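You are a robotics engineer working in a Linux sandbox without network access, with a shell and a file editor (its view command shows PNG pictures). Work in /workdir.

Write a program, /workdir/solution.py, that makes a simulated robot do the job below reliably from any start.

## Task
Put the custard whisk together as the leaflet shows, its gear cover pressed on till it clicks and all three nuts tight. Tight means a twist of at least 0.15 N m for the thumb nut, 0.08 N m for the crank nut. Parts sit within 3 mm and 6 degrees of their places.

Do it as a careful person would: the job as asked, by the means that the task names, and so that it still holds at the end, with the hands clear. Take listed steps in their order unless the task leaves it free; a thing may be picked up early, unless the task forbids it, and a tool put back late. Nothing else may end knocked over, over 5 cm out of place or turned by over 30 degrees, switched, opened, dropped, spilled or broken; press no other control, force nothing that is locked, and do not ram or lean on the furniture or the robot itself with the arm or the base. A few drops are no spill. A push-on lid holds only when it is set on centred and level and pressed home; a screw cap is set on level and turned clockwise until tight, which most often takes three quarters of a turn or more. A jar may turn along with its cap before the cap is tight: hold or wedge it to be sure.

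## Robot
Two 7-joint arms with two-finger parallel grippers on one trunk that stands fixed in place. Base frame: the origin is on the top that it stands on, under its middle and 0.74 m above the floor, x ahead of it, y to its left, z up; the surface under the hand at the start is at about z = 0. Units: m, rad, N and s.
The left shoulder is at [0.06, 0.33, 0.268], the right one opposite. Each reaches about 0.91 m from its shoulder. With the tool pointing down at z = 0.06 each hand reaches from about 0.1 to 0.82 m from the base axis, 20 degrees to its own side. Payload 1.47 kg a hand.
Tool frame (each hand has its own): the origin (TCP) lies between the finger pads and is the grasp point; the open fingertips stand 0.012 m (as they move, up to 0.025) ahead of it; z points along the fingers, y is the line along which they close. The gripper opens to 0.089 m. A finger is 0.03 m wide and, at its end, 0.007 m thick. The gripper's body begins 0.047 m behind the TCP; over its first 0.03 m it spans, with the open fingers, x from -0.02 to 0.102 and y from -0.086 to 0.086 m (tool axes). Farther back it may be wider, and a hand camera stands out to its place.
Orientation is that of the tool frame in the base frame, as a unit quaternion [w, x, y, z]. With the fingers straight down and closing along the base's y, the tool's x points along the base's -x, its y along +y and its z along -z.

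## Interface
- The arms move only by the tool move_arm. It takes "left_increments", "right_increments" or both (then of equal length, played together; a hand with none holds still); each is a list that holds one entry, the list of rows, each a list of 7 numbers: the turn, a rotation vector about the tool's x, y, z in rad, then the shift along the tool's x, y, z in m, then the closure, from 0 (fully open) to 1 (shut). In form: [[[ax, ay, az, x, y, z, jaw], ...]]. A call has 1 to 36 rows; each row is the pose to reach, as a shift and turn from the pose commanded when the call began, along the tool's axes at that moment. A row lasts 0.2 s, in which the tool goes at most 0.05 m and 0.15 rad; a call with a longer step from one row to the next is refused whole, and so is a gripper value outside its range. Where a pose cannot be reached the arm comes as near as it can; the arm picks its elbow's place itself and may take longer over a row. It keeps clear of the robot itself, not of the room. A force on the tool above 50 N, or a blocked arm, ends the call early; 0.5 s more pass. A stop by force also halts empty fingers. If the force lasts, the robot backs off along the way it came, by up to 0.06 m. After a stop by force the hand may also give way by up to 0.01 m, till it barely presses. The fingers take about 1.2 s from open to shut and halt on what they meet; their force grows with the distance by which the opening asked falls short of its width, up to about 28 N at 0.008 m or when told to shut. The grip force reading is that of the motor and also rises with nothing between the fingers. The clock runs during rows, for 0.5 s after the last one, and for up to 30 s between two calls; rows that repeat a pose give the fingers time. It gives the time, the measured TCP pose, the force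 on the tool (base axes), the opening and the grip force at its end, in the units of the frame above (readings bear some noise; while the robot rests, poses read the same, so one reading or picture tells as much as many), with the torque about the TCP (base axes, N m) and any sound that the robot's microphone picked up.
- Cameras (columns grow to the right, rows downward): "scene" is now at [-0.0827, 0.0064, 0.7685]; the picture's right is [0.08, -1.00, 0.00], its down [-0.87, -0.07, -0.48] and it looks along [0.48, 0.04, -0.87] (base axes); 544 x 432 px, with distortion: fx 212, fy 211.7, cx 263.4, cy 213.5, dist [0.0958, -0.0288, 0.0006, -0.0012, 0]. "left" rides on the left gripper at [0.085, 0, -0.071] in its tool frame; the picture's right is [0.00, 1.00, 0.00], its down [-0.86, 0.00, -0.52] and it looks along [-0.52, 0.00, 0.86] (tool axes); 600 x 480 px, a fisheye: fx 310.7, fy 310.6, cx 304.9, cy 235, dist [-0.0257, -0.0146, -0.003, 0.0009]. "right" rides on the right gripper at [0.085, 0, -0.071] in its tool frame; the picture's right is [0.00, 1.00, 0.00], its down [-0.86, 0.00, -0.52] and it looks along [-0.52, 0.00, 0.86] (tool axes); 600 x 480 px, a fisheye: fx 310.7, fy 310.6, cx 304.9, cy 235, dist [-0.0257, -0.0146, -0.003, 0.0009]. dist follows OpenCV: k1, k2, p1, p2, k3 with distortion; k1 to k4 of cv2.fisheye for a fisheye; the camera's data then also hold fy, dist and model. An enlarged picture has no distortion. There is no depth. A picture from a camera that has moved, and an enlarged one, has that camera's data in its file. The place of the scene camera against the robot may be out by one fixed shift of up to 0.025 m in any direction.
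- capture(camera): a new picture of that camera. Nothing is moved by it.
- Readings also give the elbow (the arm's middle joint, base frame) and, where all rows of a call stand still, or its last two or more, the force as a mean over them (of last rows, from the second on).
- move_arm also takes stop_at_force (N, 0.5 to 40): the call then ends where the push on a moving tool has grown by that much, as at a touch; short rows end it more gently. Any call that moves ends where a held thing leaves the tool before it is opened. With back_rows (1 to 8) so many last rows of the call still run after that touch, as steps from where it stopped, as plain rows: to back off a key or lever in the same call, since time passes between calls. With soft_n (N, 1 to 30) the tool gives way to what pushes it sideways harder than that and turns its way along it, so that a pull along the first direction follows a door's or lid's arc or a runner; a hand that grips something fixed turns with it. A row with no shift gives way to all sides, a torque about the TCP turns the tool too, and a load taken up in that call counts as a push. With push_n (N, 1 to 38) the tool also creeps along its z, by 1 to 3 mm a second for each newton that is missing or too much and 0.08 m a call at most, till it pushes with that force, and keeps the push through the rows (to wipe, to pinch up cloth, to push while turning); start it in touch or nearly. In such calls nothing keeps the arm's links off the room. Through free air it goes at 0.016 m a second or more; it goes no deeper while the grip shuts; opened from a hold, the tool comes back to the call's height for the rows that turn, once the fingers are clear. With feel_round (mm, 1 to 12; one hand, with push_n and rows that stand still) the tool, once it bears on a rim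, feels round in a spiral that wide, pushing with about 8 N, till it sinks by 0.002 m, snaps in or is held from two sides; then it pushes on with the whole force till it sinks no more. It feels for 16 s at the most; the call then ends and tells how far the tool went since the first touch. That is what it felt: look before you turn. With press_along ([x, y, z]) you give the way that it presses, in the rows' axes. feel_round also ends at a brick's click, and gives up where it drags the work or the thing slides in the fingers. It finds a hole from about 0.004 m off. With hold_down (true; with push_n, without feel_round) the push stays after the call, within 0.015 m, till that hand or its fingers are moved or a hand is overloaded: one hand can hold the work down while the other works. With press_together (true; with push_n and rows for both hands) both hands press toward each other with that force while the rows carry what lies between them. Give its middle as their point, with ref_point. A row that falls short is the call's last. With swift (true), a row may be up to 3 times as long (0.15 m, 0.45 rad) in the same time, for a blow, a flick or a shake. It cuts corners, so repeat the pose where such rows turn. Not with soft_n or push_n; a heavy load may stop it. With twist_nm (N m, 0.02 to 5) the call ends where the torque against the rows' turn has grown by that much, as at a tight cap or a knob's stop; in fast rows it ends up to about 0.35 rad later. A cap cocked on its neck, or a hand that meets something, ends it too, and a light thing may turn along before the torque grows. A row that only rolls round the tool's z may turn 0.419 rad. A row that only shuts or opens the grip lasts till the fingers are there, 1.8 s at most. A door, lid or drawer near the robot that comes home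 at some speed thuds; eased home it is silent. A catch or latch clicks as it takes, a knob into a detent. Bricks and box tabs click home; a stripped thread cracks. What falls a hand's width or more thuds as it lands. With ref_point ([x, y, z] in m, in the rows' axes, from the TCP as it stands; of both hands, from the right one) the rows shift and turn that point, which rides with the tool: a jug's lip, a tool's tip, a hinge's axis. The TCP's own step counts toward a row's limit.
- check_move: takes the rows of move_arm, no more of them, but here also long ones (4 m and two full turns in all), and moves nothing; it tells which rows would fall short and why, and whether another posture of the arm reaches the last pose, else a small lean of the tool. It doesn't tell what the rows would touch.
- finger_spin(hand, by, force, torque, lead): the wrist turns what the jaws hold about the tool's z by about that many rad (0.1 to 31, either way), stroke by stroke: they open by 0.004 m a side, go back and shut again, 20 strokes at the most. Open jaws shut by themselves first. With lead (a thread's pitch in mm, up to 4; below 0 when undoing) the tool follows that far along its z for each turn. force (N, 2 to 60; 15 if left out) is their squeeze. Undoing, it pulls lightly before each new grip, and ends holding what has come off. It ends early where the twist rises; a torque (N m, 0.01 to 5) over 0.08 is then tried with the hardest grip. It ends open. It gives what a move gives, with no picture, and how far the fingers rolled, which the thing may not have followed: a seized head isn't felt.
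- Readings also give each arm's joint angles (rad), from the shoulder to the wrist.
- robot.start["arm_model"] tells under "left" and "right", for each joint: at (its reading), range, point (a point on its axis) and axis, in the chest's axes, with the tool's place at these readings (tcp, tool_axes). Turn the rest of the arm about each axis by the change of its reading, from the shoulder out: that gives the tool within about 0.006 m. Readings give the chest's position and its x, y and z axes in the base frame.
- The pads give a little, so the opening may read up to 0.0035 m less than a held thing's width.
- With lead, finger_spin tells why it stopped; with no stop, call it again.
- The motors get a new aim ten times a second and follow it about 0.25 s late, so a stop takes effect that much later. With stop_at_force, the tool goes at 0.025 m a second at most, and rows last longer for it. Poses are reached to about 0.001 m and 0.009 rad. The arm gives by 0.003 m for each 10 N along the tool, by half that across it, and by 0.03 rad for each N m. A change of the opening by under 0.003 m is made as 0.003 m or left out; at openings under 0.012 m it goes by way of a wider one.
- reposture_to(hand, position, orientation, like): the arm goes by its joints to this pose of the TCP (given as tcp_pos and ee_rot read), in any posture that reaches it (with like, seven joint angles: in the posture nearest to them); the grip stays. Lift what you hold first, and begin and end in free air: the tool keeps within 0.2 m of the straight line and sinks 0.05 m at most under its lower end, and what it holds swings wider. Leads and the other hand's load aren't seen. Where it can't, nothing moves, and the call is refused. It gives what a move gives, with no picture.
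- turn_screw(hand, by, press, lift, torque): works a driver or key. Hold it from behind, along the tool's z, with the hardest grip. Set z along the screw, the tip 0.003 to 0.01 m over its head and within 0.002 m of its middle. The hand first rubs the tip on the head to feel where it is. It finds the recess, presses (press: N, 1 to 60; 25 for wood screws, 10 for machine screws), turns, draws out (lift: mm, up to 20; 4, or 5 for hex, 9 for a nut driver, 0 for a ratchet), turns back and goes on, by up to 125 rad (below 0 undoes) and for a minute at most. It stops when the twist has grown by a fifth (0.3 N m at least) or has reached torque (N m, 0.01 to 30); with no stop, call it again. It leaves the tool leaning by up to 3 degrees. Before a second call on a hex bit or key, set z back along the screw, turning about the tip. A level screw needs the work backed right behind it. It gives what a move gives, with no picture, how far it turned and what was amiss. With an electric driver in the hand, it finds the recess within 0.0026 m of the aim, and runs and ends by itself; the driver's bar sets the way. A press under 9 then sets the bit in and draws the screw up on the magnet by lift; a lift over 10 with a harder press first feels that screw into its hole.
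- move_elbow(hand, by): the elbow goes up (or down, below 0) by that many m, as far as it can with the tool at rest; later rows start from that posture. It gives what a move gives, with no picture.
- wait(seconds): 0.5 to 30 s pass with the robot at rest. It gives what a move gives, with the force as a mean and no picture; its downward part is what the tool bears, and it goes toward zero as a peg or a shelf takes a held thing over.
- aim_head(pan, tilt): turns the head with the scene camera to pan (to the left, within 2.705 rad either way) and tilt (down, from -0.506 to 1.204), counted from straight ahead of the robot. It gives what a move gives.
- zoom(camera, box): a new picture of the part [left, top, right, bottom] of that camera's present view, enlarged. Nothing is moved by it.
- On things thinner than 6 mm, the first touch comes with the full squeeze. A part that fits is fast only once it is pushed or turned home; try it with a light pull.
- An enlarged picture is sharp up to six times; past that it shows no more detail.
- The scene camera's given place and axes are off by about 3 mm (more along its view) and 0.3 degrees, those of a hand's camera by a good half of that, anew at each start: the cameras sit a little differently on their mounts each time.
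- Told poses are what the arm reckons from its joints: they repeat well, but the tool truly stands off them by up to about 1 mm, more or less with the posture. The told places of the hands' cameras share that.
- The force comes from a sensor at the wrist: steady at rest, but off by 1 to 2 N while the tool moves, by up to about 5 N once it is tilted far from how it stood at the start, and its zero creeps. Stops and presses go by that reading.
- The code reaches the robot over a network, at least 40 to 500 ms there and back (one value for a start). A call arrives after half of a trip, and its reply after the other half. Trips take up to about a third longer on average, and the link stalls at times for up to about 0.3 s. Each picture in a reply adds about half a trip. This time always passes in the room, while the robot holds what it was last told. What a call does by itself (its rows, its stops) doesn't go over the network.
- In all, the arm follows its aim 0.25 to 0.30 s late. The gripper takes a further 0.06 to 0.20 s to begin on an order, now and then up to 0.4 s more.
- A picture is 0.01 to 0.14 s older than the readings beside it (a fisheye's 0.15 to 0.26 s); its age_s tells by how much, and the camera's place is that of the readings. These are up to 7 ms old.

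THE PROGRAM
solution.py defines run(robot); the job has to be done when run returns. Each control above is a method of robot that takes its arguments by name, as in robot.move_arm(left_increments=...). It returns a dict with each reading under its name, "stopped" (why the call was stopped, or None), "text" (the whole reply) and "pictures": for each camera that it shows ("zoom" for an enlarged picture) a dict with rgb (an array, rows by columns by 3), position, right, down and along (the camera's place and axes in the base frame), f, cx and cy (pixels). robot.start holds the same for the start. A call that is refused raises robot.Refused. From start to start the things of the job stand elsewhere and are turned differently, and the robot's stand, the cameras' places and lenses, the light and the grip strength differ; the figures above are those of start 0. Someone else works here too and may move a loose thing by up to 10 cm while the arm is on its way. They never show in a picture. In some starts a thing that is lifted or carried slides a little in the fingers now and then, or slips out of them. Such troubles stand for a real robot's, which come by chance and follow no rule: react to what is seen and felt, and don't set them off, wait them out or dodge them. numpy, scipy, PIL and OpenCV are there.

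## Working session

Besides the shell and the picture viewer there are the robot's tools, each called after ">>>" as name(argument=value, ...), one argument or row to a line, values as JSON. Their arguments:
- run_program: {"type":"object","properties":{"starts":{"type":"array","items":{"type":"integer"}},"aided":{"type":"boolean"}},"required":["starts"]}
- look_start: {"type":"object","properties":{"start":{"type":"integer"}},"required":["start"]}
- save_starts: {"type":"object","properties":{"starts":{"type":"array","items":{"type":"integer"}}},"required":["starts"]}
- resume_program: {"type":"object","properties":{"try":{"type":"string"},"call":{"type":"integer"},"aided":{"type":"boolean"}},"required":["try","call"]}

Start 0 reads:
time_s: 0.0
left_tcp_pos: [0.4019, 0.2284, 0.2653]
left_ee_rot: [0.0, -0.002, 1.0, -0.001]
left_ft_force: [0.0, 0.0, 0.0]
left_moment: [0.0, 0.0, 0.0]
left_opening: 0.0888
left_finger_force: 0.0
left_joint angles: [0.641, -0.428, -0.304, 2.328, -0.129, 1.227, -2.731]
left_elbow: [0.0088, 0.388, 0.555]
right_tcp_pos: [0.2998, -0.1146, 0.3693]
right_ee_rot: [0.0, 0.001, 1.0, 0.0]
right_ft_force: [0.0, 0.0, 0.0]
right_moment: [0.0, 0.0, 0.0]
right_opening: 0.0888
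right_finger_force: 0.0
right_joint angles: [0.773, -0.515, -0.03, 2.115, -0.014, 1.541, -2.393]
right_elbow: [-0.0089, -0.4, 0.5489]
chest position: [0.0, -0.0001, 0.2678]
chest axes: [[1.0, 0.0004, 0.0], [-0.0004, 1.0, 0.0], [0.0, 0.0, 1.0]]
head pan, tilt: [0.082, 1.065]
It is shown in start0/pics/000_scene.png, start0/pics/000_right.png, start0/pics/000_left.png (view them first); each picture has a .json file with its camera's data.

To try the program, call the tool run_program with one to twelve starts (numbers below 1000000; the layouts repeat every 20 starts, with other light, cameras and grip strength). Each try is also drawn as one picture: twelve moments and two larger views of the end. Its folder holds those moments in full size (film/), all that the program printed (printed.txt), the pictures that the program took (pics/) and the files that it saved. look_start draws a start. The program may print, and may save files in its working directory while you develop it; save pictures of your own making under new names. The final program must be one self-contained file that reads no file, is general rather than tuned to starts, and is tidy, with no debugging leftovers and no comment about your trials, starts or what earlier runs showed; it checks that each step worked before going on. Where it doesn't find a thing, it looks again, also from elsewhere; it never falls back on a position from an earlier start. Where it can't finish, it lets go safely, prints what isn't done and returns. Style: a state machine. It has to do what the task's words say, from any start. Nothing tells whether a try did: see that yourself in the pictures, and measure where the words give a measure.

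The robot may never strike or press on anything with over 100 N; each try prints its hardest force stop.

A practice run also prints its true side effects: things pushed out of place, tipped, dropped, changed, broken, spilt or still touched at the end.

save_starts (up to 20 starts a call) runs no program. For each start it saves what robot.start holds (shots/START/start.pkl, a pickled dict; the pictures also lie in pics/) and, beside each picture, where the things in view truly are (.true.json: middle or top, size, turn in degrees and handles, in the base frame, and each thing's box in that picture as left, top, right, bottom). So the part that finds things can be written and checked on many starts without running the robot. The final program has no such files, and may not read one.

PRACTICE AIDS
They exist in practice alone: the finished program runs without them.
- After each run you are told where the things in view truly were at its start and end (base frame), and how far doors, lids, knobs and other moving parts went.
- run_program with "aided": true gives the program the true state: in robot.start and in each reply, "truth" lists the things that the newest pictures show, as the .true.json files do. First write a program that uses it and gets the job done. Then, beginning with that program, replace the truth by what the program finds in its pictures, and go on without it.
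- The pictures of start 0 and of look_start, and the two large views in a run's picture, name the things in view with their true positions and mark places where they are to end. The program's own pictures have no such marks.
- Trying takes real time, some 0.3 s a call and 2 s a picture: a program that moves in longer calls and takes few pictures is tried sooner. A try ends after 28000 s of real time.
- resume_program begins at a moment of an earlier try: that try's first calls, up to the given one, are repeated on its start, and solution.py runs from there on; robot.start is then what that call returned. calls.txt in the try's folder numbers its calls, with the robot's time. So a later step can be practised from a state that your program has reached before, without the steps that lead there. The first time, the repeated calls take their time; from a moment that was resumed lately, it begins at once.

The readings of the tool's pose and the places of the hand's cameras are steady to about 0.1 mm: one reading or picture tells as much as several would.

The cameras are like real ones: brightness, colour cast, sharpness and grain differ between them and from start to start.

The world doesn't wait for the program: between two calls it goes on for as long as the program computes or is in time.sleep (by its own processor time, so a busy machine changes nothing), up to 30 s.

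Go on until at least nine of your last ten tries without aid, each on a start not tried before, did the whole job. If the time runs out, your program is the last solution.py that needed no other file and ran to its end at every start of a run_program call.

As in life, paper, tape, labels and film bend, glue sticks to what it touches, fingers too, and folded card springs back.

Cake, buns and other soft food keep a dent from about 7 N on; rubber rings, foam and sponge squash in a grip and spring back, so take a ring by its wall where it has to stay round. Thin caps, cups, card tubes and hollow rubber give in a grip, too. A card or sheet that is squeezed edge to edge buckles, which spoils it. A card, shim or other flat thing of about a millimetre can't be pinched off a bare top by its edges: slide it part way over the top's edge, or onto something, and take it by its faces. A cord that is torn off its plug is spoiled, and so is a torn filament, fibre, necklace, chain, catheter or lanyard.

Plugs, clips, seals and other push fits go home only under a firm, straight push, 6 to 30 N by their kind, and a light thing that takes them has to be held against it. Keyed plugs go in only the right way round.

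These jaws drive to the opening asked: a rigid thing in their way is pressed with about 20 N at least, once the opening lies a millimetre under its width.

```bash
cd /workdir; ls -laR . | head -50; nproc; free -g; python3 -c "import cv2, scipy, numpy; print(cv2.__version__, scipy.__version__, numpy.__version__)"; cat start0/pics/*.json
```

```text
.:
total 16
drwxr-xr-x  4 agent agent 4096 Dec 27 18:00 .
drwxr-xr-x 22 root  root  4096 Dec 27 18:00 ..
drwxr-xr-x  2 agent agent 4096 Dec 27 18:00 pics
drwxr-xr-x  3 agent agent 4096 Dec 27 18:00 start0

./pics:
total 8
drwxr-xr-x 2 agent agent 4096 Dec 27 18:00 .
drwxr-xr-x 4 agent agent 4096 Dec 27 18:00 ..

./start0:
total 12
drwxr-xr-x 3 agent agent 4096 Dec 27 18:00 .
drwxr-xr-x 4 agent agent 4096 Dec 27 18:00 ..
drwxr-xr-x 2 agent agent 4096 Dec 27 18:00 pics

./start0/pics:
total 1152
drwxr-xr-x 2 agent agent   4096 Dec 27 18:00 .
drwxr-xr-x 3 agent agent   4096 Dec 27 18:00 ..
-rw-r--r-- 1 agent agent    272 Jan  1  1970 000_left.json
-rw-r--r-- 1 agent agent 455655 Jan  1  1970 000_left.png
-rw-r--r-- 1 agent agent    274 Jan  1  1970 000_right.json
-rw-r--r-- 1 agent agent 372139 Jan  1  1970 000_right.png
-rw-r--r-- 1 agent agent    277 Jan  1  1970 000_scene.json
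-rw-r--r-- 1 agent agent 326691 Jan  1  1970 000_scene.png
2
               total        used        free      shared  buff/cache   available
Mem:               3           0           3           0           0           3
Swap:              0           0           0
4.12.0 1.16.1 2.3.5
{"position": [0.3179, 0.2281, 0.3366], "right": [-0.0041, 1.0, -0.0009], "down": [0.8565, 0.004, 0.5161], "along": [0.5161, 0.0013, -0.8566], "f": 310.7, "cx": 304.9, "cy": 235.0, "fy": 310.6, "dist": [-0.0257, -0.0146, -0.003, 0.0009], "model": "fisheye", "age_s": 0.231}{"position": [0.2147, -0.1144, 0.4404], "right": [-0.0002, 1.0, 0.0006], "down": [0.8559, -0.0002, 0.5172], "along": [0.5172, 0.0006, -0.8559], "f": 310.7, "cx": 304.9, "cy": 235.0, "fy": 310.6, "dist": [-0.0257, -0.0146, -0.003, 0.0009], "model": "fisheye", "age_s": 0.222}{"position": [-0.0827, 0.0064, 0.7685], "right": [0.083, -0.9965, 0.0], "down": [-0.8719, -0.0726, -0.4844], "along": [0.4827, 0.0402, -0.8749], "f": 212.0, "cx": 263.4, "cy": 213.5, "fy": 211.7, "dist": [0.0958, -0.0288, 0.0006, -0.0012, 0], "model": "radial", "age_s": 0.094}
```

View /workdir/start0/pics/000_scene.png

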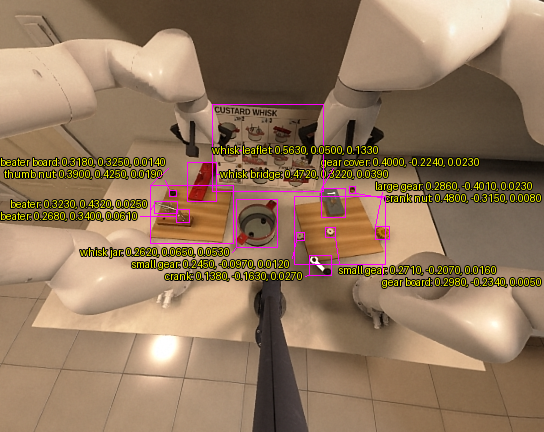

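View /workdir/start0/pics/000_right.png

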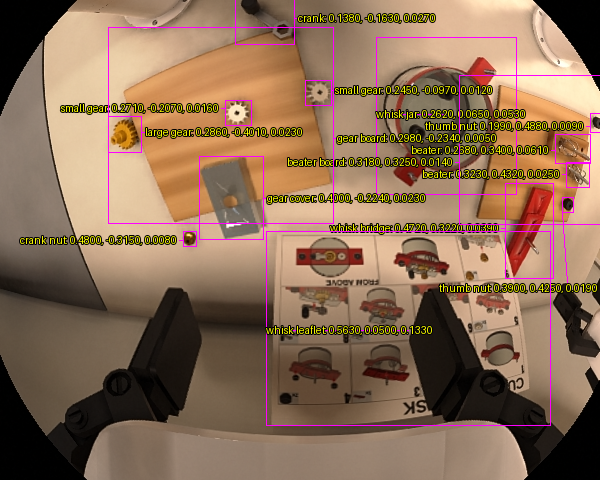

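View /workdir/start0/pics/000_left.png

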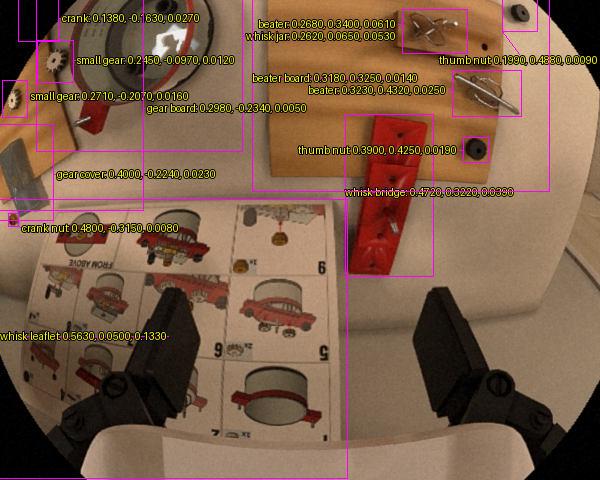

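```bash
cd /workdir; cat > solution.py <<'EOF'
import numpy as np, cv2, json
def run(robot):
    s=robot.start
    print(s.keys())
    print(s['text'])
    print(json.dumps(s.get('truth'),default=str))
    print(s['arm_model'])
    for box in ([205,95,335,195],[210,100,275,150],[265,100,330,150],[210,140,275,195],[265,140,330,195],[145,155,245,255],[225,185,295,255],[290,175,400,280]):
        r=robot.zoom(camera='scene',box=box)
        print(r['text'], r['pictures']['zoom']['rgb'].shape, {k:v for k,v in r['pictures']['zoom'].items() if k!='rgb'})
    for box in ([265,225,365,305],[350,225,450,305],[440,225,540,305],[265,275,365,355],[350,275,450,355],[440,275,540,355],[265,335,365,425],[350,335,450,425],[440,335,540,425]):
        r=robot.zoom(camera='right',box=box)
        print(r['text'])
EOF
```

```text
(no output)
```

>>> run_program(
  starts=[0],
  aided=true,
)

```text
start 0: the program ran to its end; ended at 7 s after 17 calls; force stops 0; side effects: none; picture: runs/001_start0/film.png
truly, at the start (base frame, m): whisk jar middle [0.262, 0.065, 0.053], turned -32.0 degrees; whisk bridge middle [0.472, 0.322, 0.039], turned -4.0 degrees; beater middle [0.323, 0.432, 0.025], turned -105.0 degrees; small gear middle [0.245, -0.097, 0.012], turned 98.0 degrees; beater middle [0.268, 0.34, 0.061], turned 90.0 degrees; small gear middle [0.271, -0.207, 0.016], turned 109.0 degrees; large gear middle [0.286, -0.401, 0.023], turned -80.0 degrees; crank middle [0.138, -0.163, 0.027], turned -131.0 degrees; thumb nut middle [0.199, 0.488, 0.009], turned -151.0 degrees; thumb nut middle [0.39, 0.425, 0.019], turned 30.0 degrees; gear cover middle [0.4, -0.224, 0.023], turned 12.0 degrees; crank nut middle [0.48, -0.315, 0.008], turned 86.0 degrees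; beater board middle [0.318, 0.325, 0.014], turned -90.0 degrees; whisk leaflet middle [0.563, 0.05, 0.133], turned -90.0 degrees; gear board middle [0.298, -0.234, 0.005], turned -76.0 degrees
truly, at the end (base frame, m): whisk jar middle [0.262, 0.065, 0.053], turned -32.0 degrees; whisk bridge middle [0.472, 0.322, 0.039], turned -4.0 degrees; beater middle [0.323, 0.432, 0.025], turned -105.0 degrees; small gear middle [0.245, -0.097, 0.012], turned 98.0 degrees; beater middle [0.268, 0.34, 0.061], turned 90.0 degrees; small gear middle [0.271, -0.207, 0.016], turned 109.0 degrees; large gear middle [0.286, -0.401, 0.023], turned -80.0 degrees; crank middle [0.138, -0.163, 0.027], turned -131.0 degrees; thumb nut middle [0.199, 0.488, 0.009], turned -151.0 degrees; thumb nut middle [0.39, 0.425, 0.019], turned 30.0 degrees; gear cover middle [0.4, -0.224, 0.023], turned 12.0 degrees; crank nut middle [0.48, -0.315, 0.008], turned 86.0 degrees; beater board middle [0.318, 0.325, 0.014], turned -90.0 degrees; whisk leaflet middle [0.563, 0.05, 0.133], turned -90.0 degrees; gear board middle [0.298, -0.234, 0.005], turned -76.0 degrees
04}
8.48 times; it has an f, cx and cy of its own (435, 544, 3) {'position': array([-0.0827,  0.0064,  0.7685]), 'right': array([ 0.0826, -0.9966,  0.    ]), 'down': array([-0.8719, -0.0723, -0.4844]), 'along': array([ 0.4827,  0.04  , -0.8749]), 'f': 1797.3, 'cx': 446.0, 'cy': 954.3, 'age_s': 0.119}
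8.49 times; it has an f, cx and cy of its own (435, 544, 3) {'position': array([-0.0827,  0.0064,  0.7685]), 'right': array([ 0.0826, -0.9966,  0.    ]), 'down': array([-0.8719, -0.0723, -0.4844]), 'along': array([ 0.4827,  0.04  , -0.8749]), 'f': 1799.5, 'cx': -13.5, 'cy': 954.9, 'age_s': 0.123}
8.00 times; it has an f, cx and cy of its own (435, 544, 3) {'position': array([-0.0827,  0.0064,  0.7685]), 'right': array([ 0.0826, -0.9966,  0.    ]), 'down': array([-0.8719, -0.0723, -0.4844]), 'along': array([ 0.4827,  0.04  , -0.8749]), 'f': 1695.1, 'cx': 437.3, 'cy': 582.1, 'age_s': 0.114}
7.98 times; it has an f, cx and cy of its own (435, 544, 3) {'position': array([-0.0827,  0.0064,  0.7685]), 'right': array([ 0.0826, -0.9966,  0.    ]), 'down': array([-0.8719, -0.0723, -0.4844]), 'along': array([ 0.4827,  0.04  , -0.8749]), 'f': 1692.7, 'cx': 1.9, 'cy': 581.8, 'age_s': 0.118}
4.37 times; it has an f, cx and cy of its own (435, 544, 3) {'position': array([-0.0827,  0.0064,  0.7685]), 'right': array([ 0.0826, -0.9966,  0.    ]), 'down': array([-0.8719, -0.0723, -0.4844]), 'along': array([ 0.4827,  0.04  , -0.8749]), 'f': 927.2, 'cx': 563.7, 'cy': 254.1, 'age_s': 0.098}
6.23 times; it has an f, cx and cy of its own (435, 544, 3) {'position': array([-0.0827,  0.0064,  0.7685]), 'right': array([ 0.0826, -0.9966,  0.    ]), 'down': array([-0.8719, -0.0723, -0.4844]), 'along': array([ 0.4827,  0.04  , -0.8749]), 'f': 1319.9, 'cx': 292.7, 'cy': 177.4, 'age_s': 0.123}
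4.17 times; it has an f, cx and cy of its own (435, 544, 3) {'position': array([-0.0827,  0.0064,  0.7685]), 'right': array([ 0.0826, -0.9966,  0.    ]), 'down': array([-0.8719, -0.0723, -0.4844]), 'along': array([ 0.4827,  0.04  , -0.8749]), 'f': 884.6, 'cx': -59.5, 'cy': 160.1, 'age_s': 0.103}
5.83 times; it has an f, cx and cy of its own
5.18 times; it has an f, cx and cy of its own
3.60 times; it has an f, cx and cy of its own
5.61 times; it has an f, cx and cy of its own
4.88 times; it has an f, cx and cy of its own
3.24 times; it has an f, cx and cy of its own
4.94 times; it has an f, cx and cy of its own
4.20 times; it has an f, cx and cy of its own
2.50 times; it has an f, cx and cy of its own
```

>>> save_starts(
  starts=[0,1,2,3,4,5,6,7,8,9,10,11,12,13,14,15,16,17,18,19],
)

```text
shots/0: start.pkl, pics/000_scene.true.json, pics/000_right.true.json, pics/000_left.true.json
shots/1: start.pkl, pics/000_scene.true.json, pics/000_right.true.json, pics/000_left.true.json
shots/2: start.pkl, pics/000_scene.true.json, pics/000_right.true.json, pics/000_left.true.json
shots/3: start.pkl, pics/000_scene.true.json, pics/000_right.true.json, pics/000_left.true.json
shots/4: start.pkl, pics/000_scene.true.json, pics/000_right.true.json, pics/000_left.true.json
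shots/5: start.pkl, pics/000_scene.true.json, pics/000_right.true.json, pics/000_left.true.json
shots/6: start.pkl, pics/000_scene.true.json, pics/000_right.true.json, pics/000_left.true.json
shots/7: start.pkl, pics/000_scene.true.json, pics/000_right.true.json, pics/000_left.true.json
shots/8: start.pkl, pics/000_scene.true.json, pics/000_right.true.json, pics/000_left.true.json
shots/9: start.pkl, pics/000_scene.true.json, pics/000_right.true.json, pics/000_left.true.json
shots/10: start.pkl, pics/000_scene.true.json, pics/000_right.true.json, pics/000_left.true.json
shots/11: start.pkl, pics/000_scene.true.json, pics/000_right.true.json, pics/000_left.true.json
shots/12: start.pkl, pics/000_scene.true.json, pics/000_right.true.json, pics/000_left.true.json
shots/13: start.pkl, pics/000_scene.true.json, pics/000_right.true.json, pics/000_left.true.json
shots/14: start.pkl, pics/000_scene.true.json, pics/000_right.true.json, pics/000_left.true.json
shots/15: start.pkl, pics/000_scene.true.json, pics/000_right.true.json, pics/000_left.true.json
shots/16: start.pkl, pics/000_scene.true.json, pics/000_right.true.json, pics/000_left.true.json
shots/17: start.pkl, pics/000_scene.true.json, pics/000_right.true.json, pics/000_left.true.json
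shots/18: start.pkl, pics/000_scene.true.json, pics/000_right.true.json, pics/000_left.true.json
shots/19: start.pkl, pics/000_scene.true.json, pics/000_right.true.json, pics/000_left.true.json
```

```bash
cd /workdir; ls runs/001_start0 runs/001_start0/pics; head -c 9000 runs/001_start0/printed.txt; cat shots/0/pics/000_scene.true.json
```

```text
runs/001_start0:
calls.txt
film
film.png
pics
printed.txt
solution.py

runs/001_start0/pics:
000_left.json
000_left.png
000_right.json
000_right.png
000_scene.json
000_scene.png
001_zoom.json
001_zoom.png
002_zoom.json
002_zoom.png
003_zoom.json
003_zoom.png
004_zoom.json
004_zoom.png
005_zoom.json
005_zoom.png
006_zoom.json
006_zoom.png
007_zoom.json
007_zoom.png
008_zoom.json
008_zoom.png
009_zoom.json
009_zoom.png
010_zoom.json
010_zoom.png
011_zoom.json
011_zoom.png
012_zoom.json
012_zoom.png
013_zoom.json
013_zoom.png
014_zoom.json
014_zoom.png
016_zoom.json
016_zoom.png
017_zoom.json
017_zoom.png
018_zoom.json
018_zoom.png
dict_keys(['stopped', 'text', 'time_s', 'left_tcp_pos', 'left_ee_rot', 'left_ft_force', 'left_moment', 'left_opening', 'left_finger_force', 'left_joint angles', 'left_elbow', 'right_tcp_pos', 'right_ee_rot', 'right_ft_force', 'right_moment', 'right_opening', 'right_finger_force', 'right_joint angles', 'right_elbow', 'chest position', 'chest axes', 'head pan, tilt', 'truth', 'pictures', 'arm_model'])
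time_s: 0.0
left_tcp_pos: [0.4019, 0.2284, 0.2653]
left_ee_rot: [0.0, -0.002, 1.0, -0.001]
left_ft_force: [0.0, 0.0, 0.0]
left_moment: [0.0, 0.0, 0.0]
left_opening: 0.0888
left_finger_force: 0.0
left_joint angles: [0.641, -0.428, -0.304, 2.328, -0.129, 1.227, -2.731]
left_elbow: [0.0088, 0.388, 0.555]
right_tcp_pos: [0.2998, -0.1146, 0.3693]
right_ee_rot: [0.0, 0.001, 1.0, 0.0]
right_ft_force: [0.0, 0.0, 0.0]
right_moment: [0.0, 0.0, 0.0]
right_opening: 0.0888
right_finger_force: 0.0
right_joint angles: [0.773, -0.515, -0.03, 2.115, -0.014, 1.541, -2.393]
right_elbow: [-0.0089, -0.4, 0.5489]
chest position: [0.0, -0.0001, 0.2678]
chest axes: [[1.0, 0.0004, 0.0], [-0.0004, 1.0, 0.0], [0.0, 0.0, 1.0]]
head pan, tilt: [0.082, 1.065]
[{"name": "whisk jar", "centre": [0.262, 0.065, 0.053], "size": [0.204, 0.136, 0.105], "yaw": -32.0, "tilt": 0, "foot_top_z": [0.0, 0.105]}, {"name": "whisk bridge", "centre": [0.472, 0.322, 0.039], "size": [0.21, 0.058, 0.062], "yaw": -4.0, "tilt": 4, "foot_top_z": [0.0, 0.078]}, {"name": "beater", "centre": [0.323, 0.432, 0.025], "size": [0.034, 0.034, 0.102], "yaw": -105.0, "tilt": 92, "foot_top_z": [0.007, 0.044]}, {"name": "small gear", "centre": [0.245, -0.097, 0.012], "size": [0.033, 0.033, 0.012], "yaw": 98.0, "tilt": 23, "foot_top_z": [-0.001, 0.025]}, {"name": "beater", "centre": [0.268, 0.34, 0.061], "size": [0.034, 0.034, 0.102], "yaw": 90.0, "tilt": 0, "foot_top_z": [0.01, 0.112]}, {"name": "small gear", "centre": [0.271, -0.207, 0.016], "size": [0.033, 0.033, 0.012], "yaw": 109.0, "tilt": 0, "foot_top_z": [0.01, 0.022]}, {"name": "large gear", "centre": [0.286, -0.401, 0.023], "size": [0.049, 0.049, 0.035], "yaw": -80.0, "tilt": 13, "foot_top_z": [0.0, 0.045]}, {"name": "crank", "centre": [0.138, -0.163, 0.027], "size": [0.078, 0.024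, 0.04], "yaw": -131.0, "tilt": 12, "foot_top_z": [-0.001, 0.054]}, {"name": "thumb nut", "centre": [0.199, 0.488, 0.009], "size": [0.025, 0.025, 0.018], "yaw": -151.0, "tilt": 0, "foot_top_z": [0.0, 0.018]}, {"name": "thumb nut", "centre": [0.39, 0.425, 0.019], "size": [0.025, 0.025, 0.018], "yaw": 30.0, "tilt": 0, "foot_top_z": [0.01, 0.028]}, {"name": "gear cover", "centre": [0.4, -0.224, 0.023], "size": [0.118, 0.058, 0.025], "yaw": 12.0, "tilt": 0, "foot_top_z": [0.01, 0.035]}, {"name": "crank nut", "centre": [0.48, -0.315, 0.008], "size": [0.023, 0.023, 0.016], "yaw": 86.0, "tilt": 180, "foot_top_z": [0.0, 0.016]}, {"name": "beater board", "centre": [0.318, 0.325, 0.014], "size": [0.27, 0.24, 0.028], "yaw": -90.0, "tilt": 0, "foot_top_z": [0.0, 0.028]}, {"name": "whisk leaflet", "centre": [0.563, 0.05, 0.133], "size": [0.42, 0.193, 0.265], "yaw": -90.0, "tilt": 0, "foot_top_z": [0.0, 0.265]}, {"name": "gear board", "centre": [0.298, -0.234, 0.005], "size": [0.27, 0.24, 0.01], "yaw": -76.0, "tilt": 0, "foot_top_z": [0.0, 0.01]}]
{'left': {'at': [0.64071, -0.42691, -0.30281, 2.32775, -0.12985, 1.22627, -2.73161], 'range': [[-3.05433, 3.05433], [-2.02458, 2.05949], [-3.05433, 3.05433], [-0.05236, 3.15905], [-3.05433, 3.05433], [-1.65806, 3.10669], [-3.05433, 3.05433]], 'point': [[0.06, 0.33, 0.0], [0.06, 0.33, 0.0], [-0.0372, 0.4025, 0.2667], [0.0087, 0.3878, 0.2875], [0.3324, 0.2588, 0.2441], [0.3324, 0.2588, 0.2441], [0.4021, 0.2286, 0.1471]], 'axis': [[0.0, 0.0, -1.0], [0.5978, 0.8017, 0.0], [0.3319, -0.2475, -0.9103], [0.3529, 0.9275, -0.1235], [-0.8638, 0.3737, 0.3379], [0.3965, 0.918, -0.0017], [0.0007, 0.0015, 1.0]], 'slides': [False, False, False, False, False, False, False], 'tcp': [0.402, 0.2283, -0.0027], 'tool_axes': [[-1.0, -0.0023, 0.0007], [-0.0023, 1.0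, -0.0015], [-0.0007, -0.0015, -1.0]]}, 'right': {'at': [0.77266, -0.51505, -0.02932, 2.11551, -0.01431, 1.54078, -2.39267], 'range': [[-3.05433, 3.05433], [-2.02458, 2.05949], [-3.05433, 3.05433], [-0.05236, 3.15905], [-3.05433, 3.05433], [-1.65806, 3.10669], [-3.05433, 3.05433]], 'point': [[0.06, -0.33, 0.0], [0.06, -0.33, 0.0], [-0.0433, -0.4307, 0.255], [-0.0096, -0.4, 0.2809], [0.2439, -0.1665, 0.3481], [0.2439, -0.1665, 0.3481], [0.2997, -0.1148, 0.2511]], 'axis': [[0.0, 0.0, 1.0], [-0.6981, 0.716, 0.0], [-0.3527, -0.3438, 0.8703], [-0.6795, 0.7335, 0.0144], [0.733, 0.6796, -0.0298], [-0.6799, 0.7333, 0.0001], [0.0001, 0.0002, -1.0]], 'slides': [False, False, False, False, False, False, False], 'tcp': [0.2997, -0.1147, 0.1013], 'tool_axes': [[-1.0, 0.0013, -0.0001], [0.0013, 1.0, 0.0002], [0.0001, 0.0002, -1.0]]}}
4.22 times; it has an f, cx and cy of its own (435, 544, 3) {'position': array([-0.0827,  0.0064,  0.7685]), 'right': array([ 0.0826, -0.9966,  0.    ]), 'down': array([-0.8719, -0.0723, -0.4844]), 'along': array([ 0.4827,  0.04  , -0.8749]), 'f': 895.4, 'cx': 244.4, 'cy': 500.8, 'age_s': 0.104}
8.48 times; it has an f, cx and cy of its own (435, 544, 3) {'position': array([-0.0827,  0.0064,  0.7685]), 'right': array([ 0.0826, -0.9966,  0.    ]), 'down': array([-0.8719, -0.0723, -0.4844]), 'along': array([ 0.4827,  0.04  , -0.8749]), 'f': 1797.3, 'cx': 446.0, 'cy': 954.3, 'age_s': 0.119}
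8.49 times; it has an f, cx and cy of its own (435, 544, 3) {'position': array([-0.0827,  0.0064,  0.7685]), 'right': array([ 0.0826, -0.9966,  0.    ]), 'down': array([-0.8719, -0.0723, -0.4844]), 'along': array([ 0.4827,  0.04  , -0.8749]), 'f': 1799.5, 'cx': -13.5, 'cy': 954.9, 'age_s': 0.123}
8.00 times; it has an f, cx and cy of its own (435, 544, 3) {'position': array([-0.0827,  0.0064,  0.7685]), 'right': array([ 0.0826, -0.9966,  0.    ]), 'down': array([-0.8719, -0.0723, -0.4844]), 'along': array([ 0.4827,  0.04  , -0.8749]), 'f': 1695.1, 'cx': 437.3, 'cy': 582.1, 'age_s': 0.114}
7.98 times; it has an f, cx and cy of its own (435, 544, 3) {'position': array([-0.0827,  0.0064,  0.7685]), 'right': array([ 0.0826, -0.9966,  0.    ]), 'down': array([-0.8719, -0.0723, -0.4844]), 'along': array([ 0.4827,  0.04  , -0.8749]), 'f': 1692.7, 'cx': 1.9, 'cy': 581.8, 'age_s': 0.118}
4.37 times; it has an f, cx and cy of its own (435, 544, 3) {'position': array([-0.0827,  0.0064,  0.7685]), 'right': array([ 0.0826, -0.9966,  0.    ]), 'down': array([-0.8719, -0.0723, -0.4844]), 'along': array([ 0.4827,  0.04  , -0.8749]), 'f': 927.2, 'cx': 563.7, 'cy': 254.1, 'age_s': 0.098}
6.23 times; it has an f, cx and cy of its own (435, 544, 3) {'position': array([-0.0827,  0.0064,  0.7685]), 'right': array([ 0.0826, -0.9966,  0.    ]), 'down': array([-0.8719, -0.0723, -0.4844]), 'along': array([ 0.4827,  0.04  , -0.8749]), 'f': 1319.9, 'cx': 292.7, 'cy': 177.4, 'age_s': 0.123}
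4.17 times; it has an f, cx and cy of its own (435, 544, 3) {'position': array([-0.0827,  0.0064,  0.7685]), 'right': array([ 0.0826, -0.9966,  0.    ]), 'down': array([-0.8719, -0.0723, -0.4844]), 'along': array([ 0.4827,  0.04  , -0.8749]), 'f': 884.6, 'cx': -59.5, 'cy': 160.1, 'age_s': 0.103}
5.83 times; it has an f, cx and cy of its own
5.18 times; it has an f, cx and cy of its own
3.60 times; it has an f, cx and cy of its own
5.61 times; it has an f, cx and cy of its own
4.88 times; it has an f, cx and cy of its own
3.24 times; it has an f, cx and cy of its own
4.94 times; it has an f, cx and cy of its own
4.20 times; it has an f, cx and cy of its own
2.50 times; it has an f, cx and cy of its own
{"time_s": 0.0, "things": [{"name": "whisk jar", "centre": [0.262, 0.065, 0.053], "size": [0.204, 0.136, 0.105], "yaw": -32.0, "tilt": 0, "foot_top_z": [0.0, 0.105], "box": [236, 199, 277, 247]}, {"name": "whisk bridge", "centre": [0.472, 0.322, 0.039], "size": [0.21, 0.058, 0.062], "yaw": -4.0, "tilt": 4, "foot_top_z": [0.0, 0.078], "box": [187, 162, 216, 201]}, {"name": "beater", "centre": [0.323, 0.432, 0.025], "size": [0.034, 0.034, 0.102], "yaw": -105.0, "tilt": 92, "foot_top_z": [0.007, 0.044], "box": [154, 201, 177, 213]}, {"name": "small gear", "centre": [0.245, -0.097, 0.012], "size": [0.033, 0.033, 0.012], "yaw": 98.0, "tilt": 23, "foot_top_z": [-0.001, 0.025], "box": [296, 232, 304, 240]}, {"name": "beater", "centre": [0.268, 0.34, 0.061], "size": [0.034, 0.034, 0.102], "yaw": 90.0, "tilt": 0, "foot_top_z": [0.01, 0.112], "box": [176, 209, 189, 222]}, {"name": "small gear", "centre": [0.271, -0.207, 0.016], "size": [0.033, 0.033, 0.012], "yaw": 109.0, "tilt": 0, "foot_top_z": [0.01, 0.022], "box": [325, 227, 335, 237]}, {"name": "large gear", "centre": [0.286, -0.401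, 0.023], "size": [0.049, 0.049, 0.035], "yaw": -80.0, "tilt": 13, "foot_top_z": [0.0, 0.045], "box": [375, 226, 389, 239]}, {"name": "crank", "centre": [0.138, -0.163, 0.027], "size": [0.078, 0.024, 0.04], "yaw": -131.0, "tilt": 12, "foot_top_z": [-0.001, 0.054], "box": [309, 255, 331, 275]}, {"name": "thumb nut", "centre": [0.199, 0.488, 0.009], "size": [0.025, 0.025, 0.018], "yaw": -151.0, "tilt": 0, "foot_top_z": [0.0, 0.018]}, {"name": "thumb nut", "centre": [0.39, 0.425, 0.019], "size": [0.025, 0.025, 0.018], "yaw": 30.0, "tilt": 0, "foot_top_z": [0.01, 0.028], "box": [169, 190, 176, 196]}, {"name": "gear cover", "centre": [0.4, -0.224, 0.023], "size": [0.118, 0.058, 0.025], "yaw": 12.0, "tilt": 0, "foot_top_z": [0.01, 0.035], "box": [321, 188, 345, 217]}, {"name": "crank nut", "centre": [0.48, -0.315, 0.008], "size": [0.023, 0.023, 0.016], "yaw": 86.0, "tilt": 180, "foot_top_z": [0.0, 0.016], "box": [349, 186, 355, 193]}, {"name": "beater board", "centre": [0.318, 0.325, 0.014], "size": [0.27, 0.24, 0.028], "yaw": -90.0, "tilt": 0, "foot_top_z": [0.0, 0.028], "box": [150, 185, 233, 243]}, {"name": "whisk leaflet", "centre": [0.563, 0.05, 0.133], "size": [0.42, 0.193, 0.265], "yaw": -90.0, "tilt": 0, "foot_top_z": [0.0, 0.265], "box": [212, 104, 323, 191]}, {"name": "gear board", "centre": [0.298, -0.234, 0.005], "size": [0.27, 0.24, 0.01], "yaw": -76.0, "tilt": 0, "foot_top_z": [0.0, 0.01], "box": [294, 196, 385, 264]}]}
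```

View /workdir/runs/001_start0/film.png

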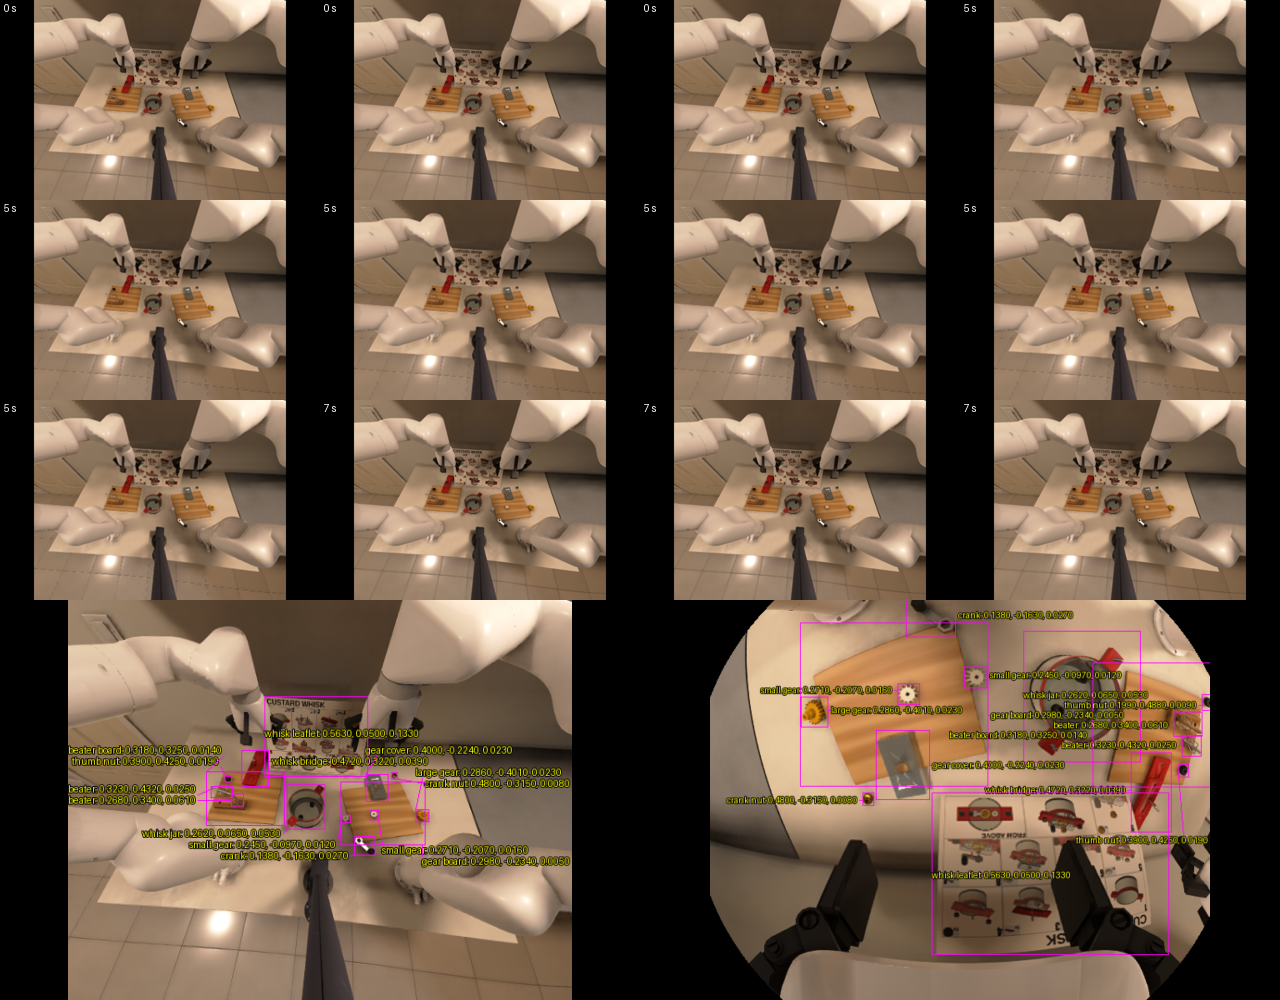

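```bash
cd /workdir; mkdir -p tools v; cat > tools/mont.py <<'EOF'
import sys,cv2,numpy as np
# mont.py out cols scale [rot] files...
out=sys.argv[1]; cols=int(sys.argv[2]); sc=float(sys.argv[3]); fs=sys.argv[4:]
rot=False
if fs[0]=='rot': rot=True; fs=fs[1:]
ims=[]
for f in fs:
    im=cv2.imread(f)
    if rot: im=im[::-1,::-1].copy()
    im=cv2.resize(im,None,fx=sc,fy=sc,interpolation=cv2.INTER_AREA if sc<1 else cv2.INTER_CUBIC)
    cv2.putText(im,'/'.join(f.split('/')[-3::2])[:-4],(3,12),0,0.4,(0,255,0),1)
    ims.append(im)
H=max(i.shape[0] for i in ims); W=max(i.shape[1] for i in ims)
rows=(len(ims)+cols-1)//cols
M=np.zeros((rows*H,cols*W,3),np.uint8)
for k,i in enumerate(ims):
    M[k//cols*H:k//cols*H+i.shape[0],k%cols*W:k%cols*W+i.shape[1]]=i
cv2.imwrite(out,M)
EOF
P=runs/001_start0/pics; python3 tools/mont.py v/a.png 2 1.3 $P/002_zoom.png $P/003_zoom.png $P/004_zoom.png $P/005_zoom.png;  python3 tools/mont.py v/b.png 2 1.3 $P/001_zoom.png $P/006_zoom.png $P/007_zoom.png $P/008_zoom.png
```

```text
(no output)
```

View /workdir/v/a.png

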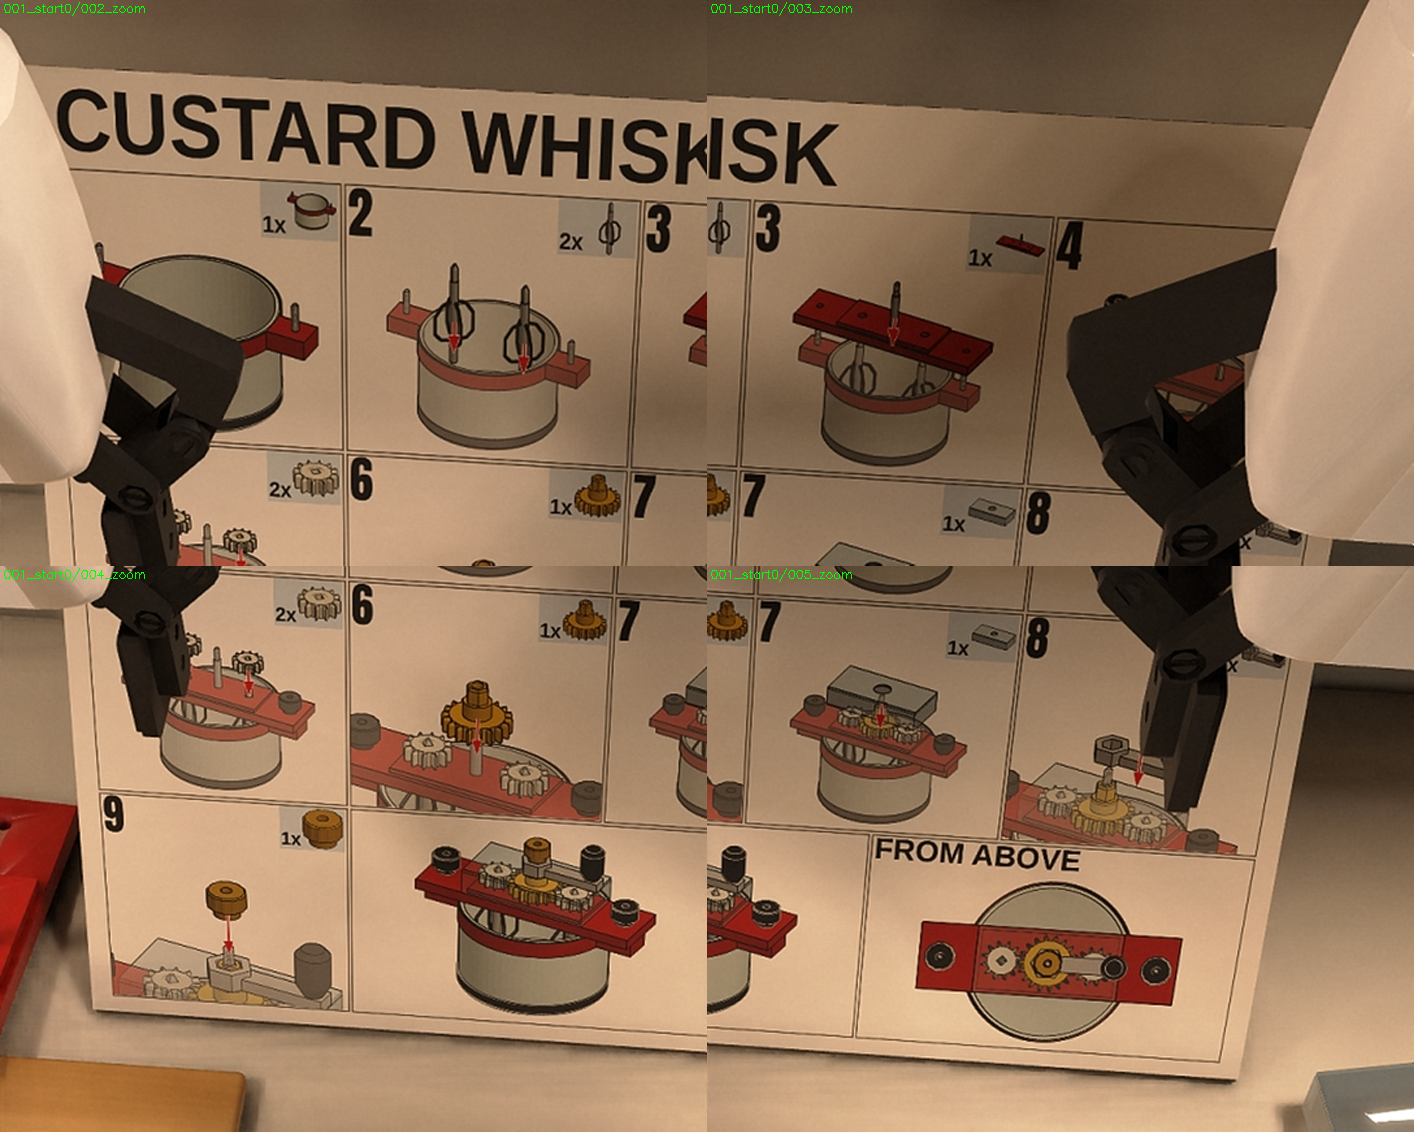

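View /workdir/v/b.png

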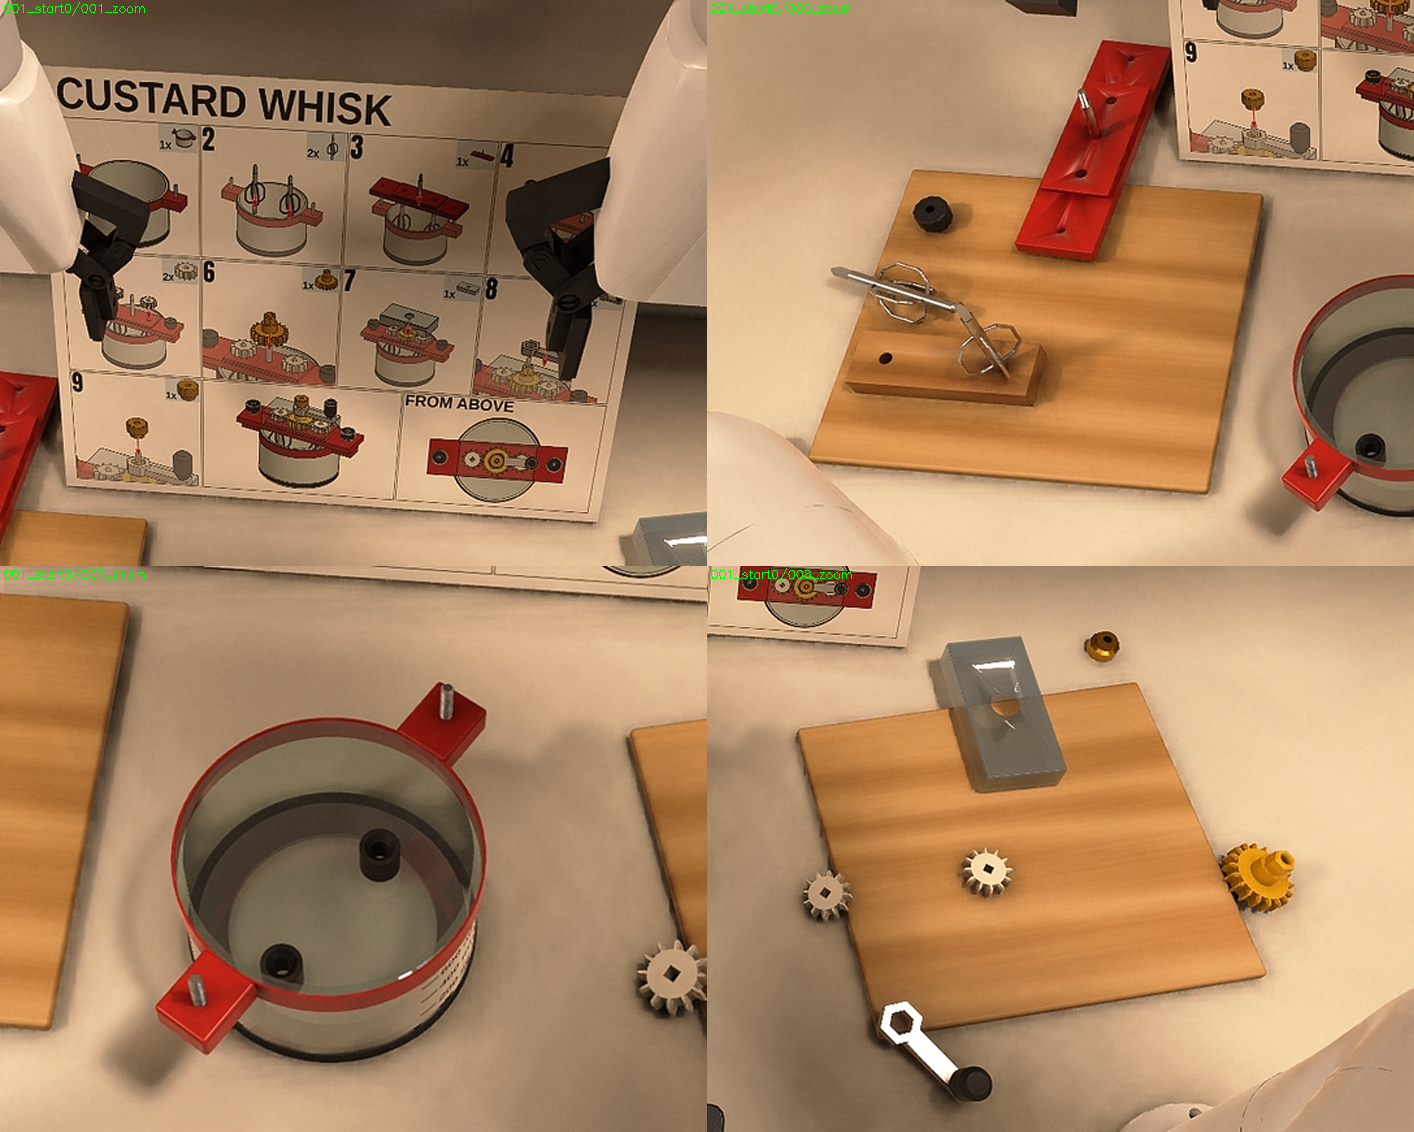

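```bash
cd /workdir; cat > tools/lay.py <<'EOF'
import json,pickle,glob,numpy as np
for s in range(20):
    st=pickle.load(open(f'shots/{s}/start.pkl','rb'))
    T={}
    for c in ('scene','left','right'):
        for t in json.load(open(f'shots/{s}/pics/000_{c}.true.json'))['things']:
            T[(t['name'],tuple(t['centre']))]=t
    print(s,'L',np.round(st['left_tcp_pos'],2),'R',np.round(st['right_tcp_pos'],2),st['head pan, tilt'],np.round(st['pictures']['scene']['position'],3),st['chest position'])
    print('   '+'; '.join(f"{k[0].replace('whisk ','')} {t['centre'][0]*1000:.0f},{t['centre'][1]*1000:.0f},{t['centre'][2]*1000:.0f} y{t['yaw']:.0f} t{t['tilt']}" for k,t in sorted(T.items())))
    S={k[0]:tuple(t['size']) for k,t in T.items()}
    if s==0: S0=S
    print('   ',{k:v for k,v in S.items() if S0.get(k)!=v}) if any(S0.get(k)!=v for k,v in S.items()) else 0
EOF
python3 tools/lay.py
```

```text
0 L [0.4  0.23 0.27] R [ 0.3  -0.11  0.37] [0.082, 1.065] [-0.083  0.006  0.768] [0.0, -0.0001, 0.2678]
   beater 268,340,61 y90 t0; beater 323,432,25 y-105 t92; beater board 318,325,14 y-90 t0; crank 138,-163,27 y-131 t12; crank nut 480,-315,8 y86 t180; gear board 298,-234,5 y-76 t0; gear cover 400,-224,23 y12 t0; large gear 286,-401,23 y-80 t13; small gear 245,-97,12 y98 t23; small gear 271,-207,16 y109 t0; thumb nut 199,488,9 y-151 t0; thumb nut 390,425,19 y30 t0; bridge 472,322,39 y-4 t4; jar 262,65,53 y-32 t0; leaflet 563,50,133 y-90 t0Traceback (most recent call last):
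  File "/workdir/tools/lay.py", line 8, in <module>
    print(s,'L',np.round(st['left_tcp_pos'],2),'R',np.round(st['right_tcp_pos'],2),st['head pan, tilt'],np.round(st['pictures']['scene']['position'],3),st['chest position'])
                                                                                   ~~^^^^^^^^^^^^^^^^^^
KeyError: 'head pan, tilt'
```

```bash
cd /workdir; cat > /tmp/m.py <<'EOF'
import cv2,numpy as np
for part in range(2):
    ims=[]
    for s in range(part*10,part*10+10):
        im=cv2.imread(f'shots/{s}/pics/000_scene.png')[110:310,90:450]
        im=cv2.resize(im,None,fx=2,fy=2,interpolation=cv2.INTER_CUBIC)
        cv2.putText(im,str(s),(5,25),0,0.9,(0,255,0),2)
        ims.append(im)
    cv2.imwrite(f'v/l{part}.png',np.vstack([np.hstack(ims[i:i+2]) for i in range(0,10,2)]))
EOF
python3 /tmp/m.py
```

```text
(no output)
```

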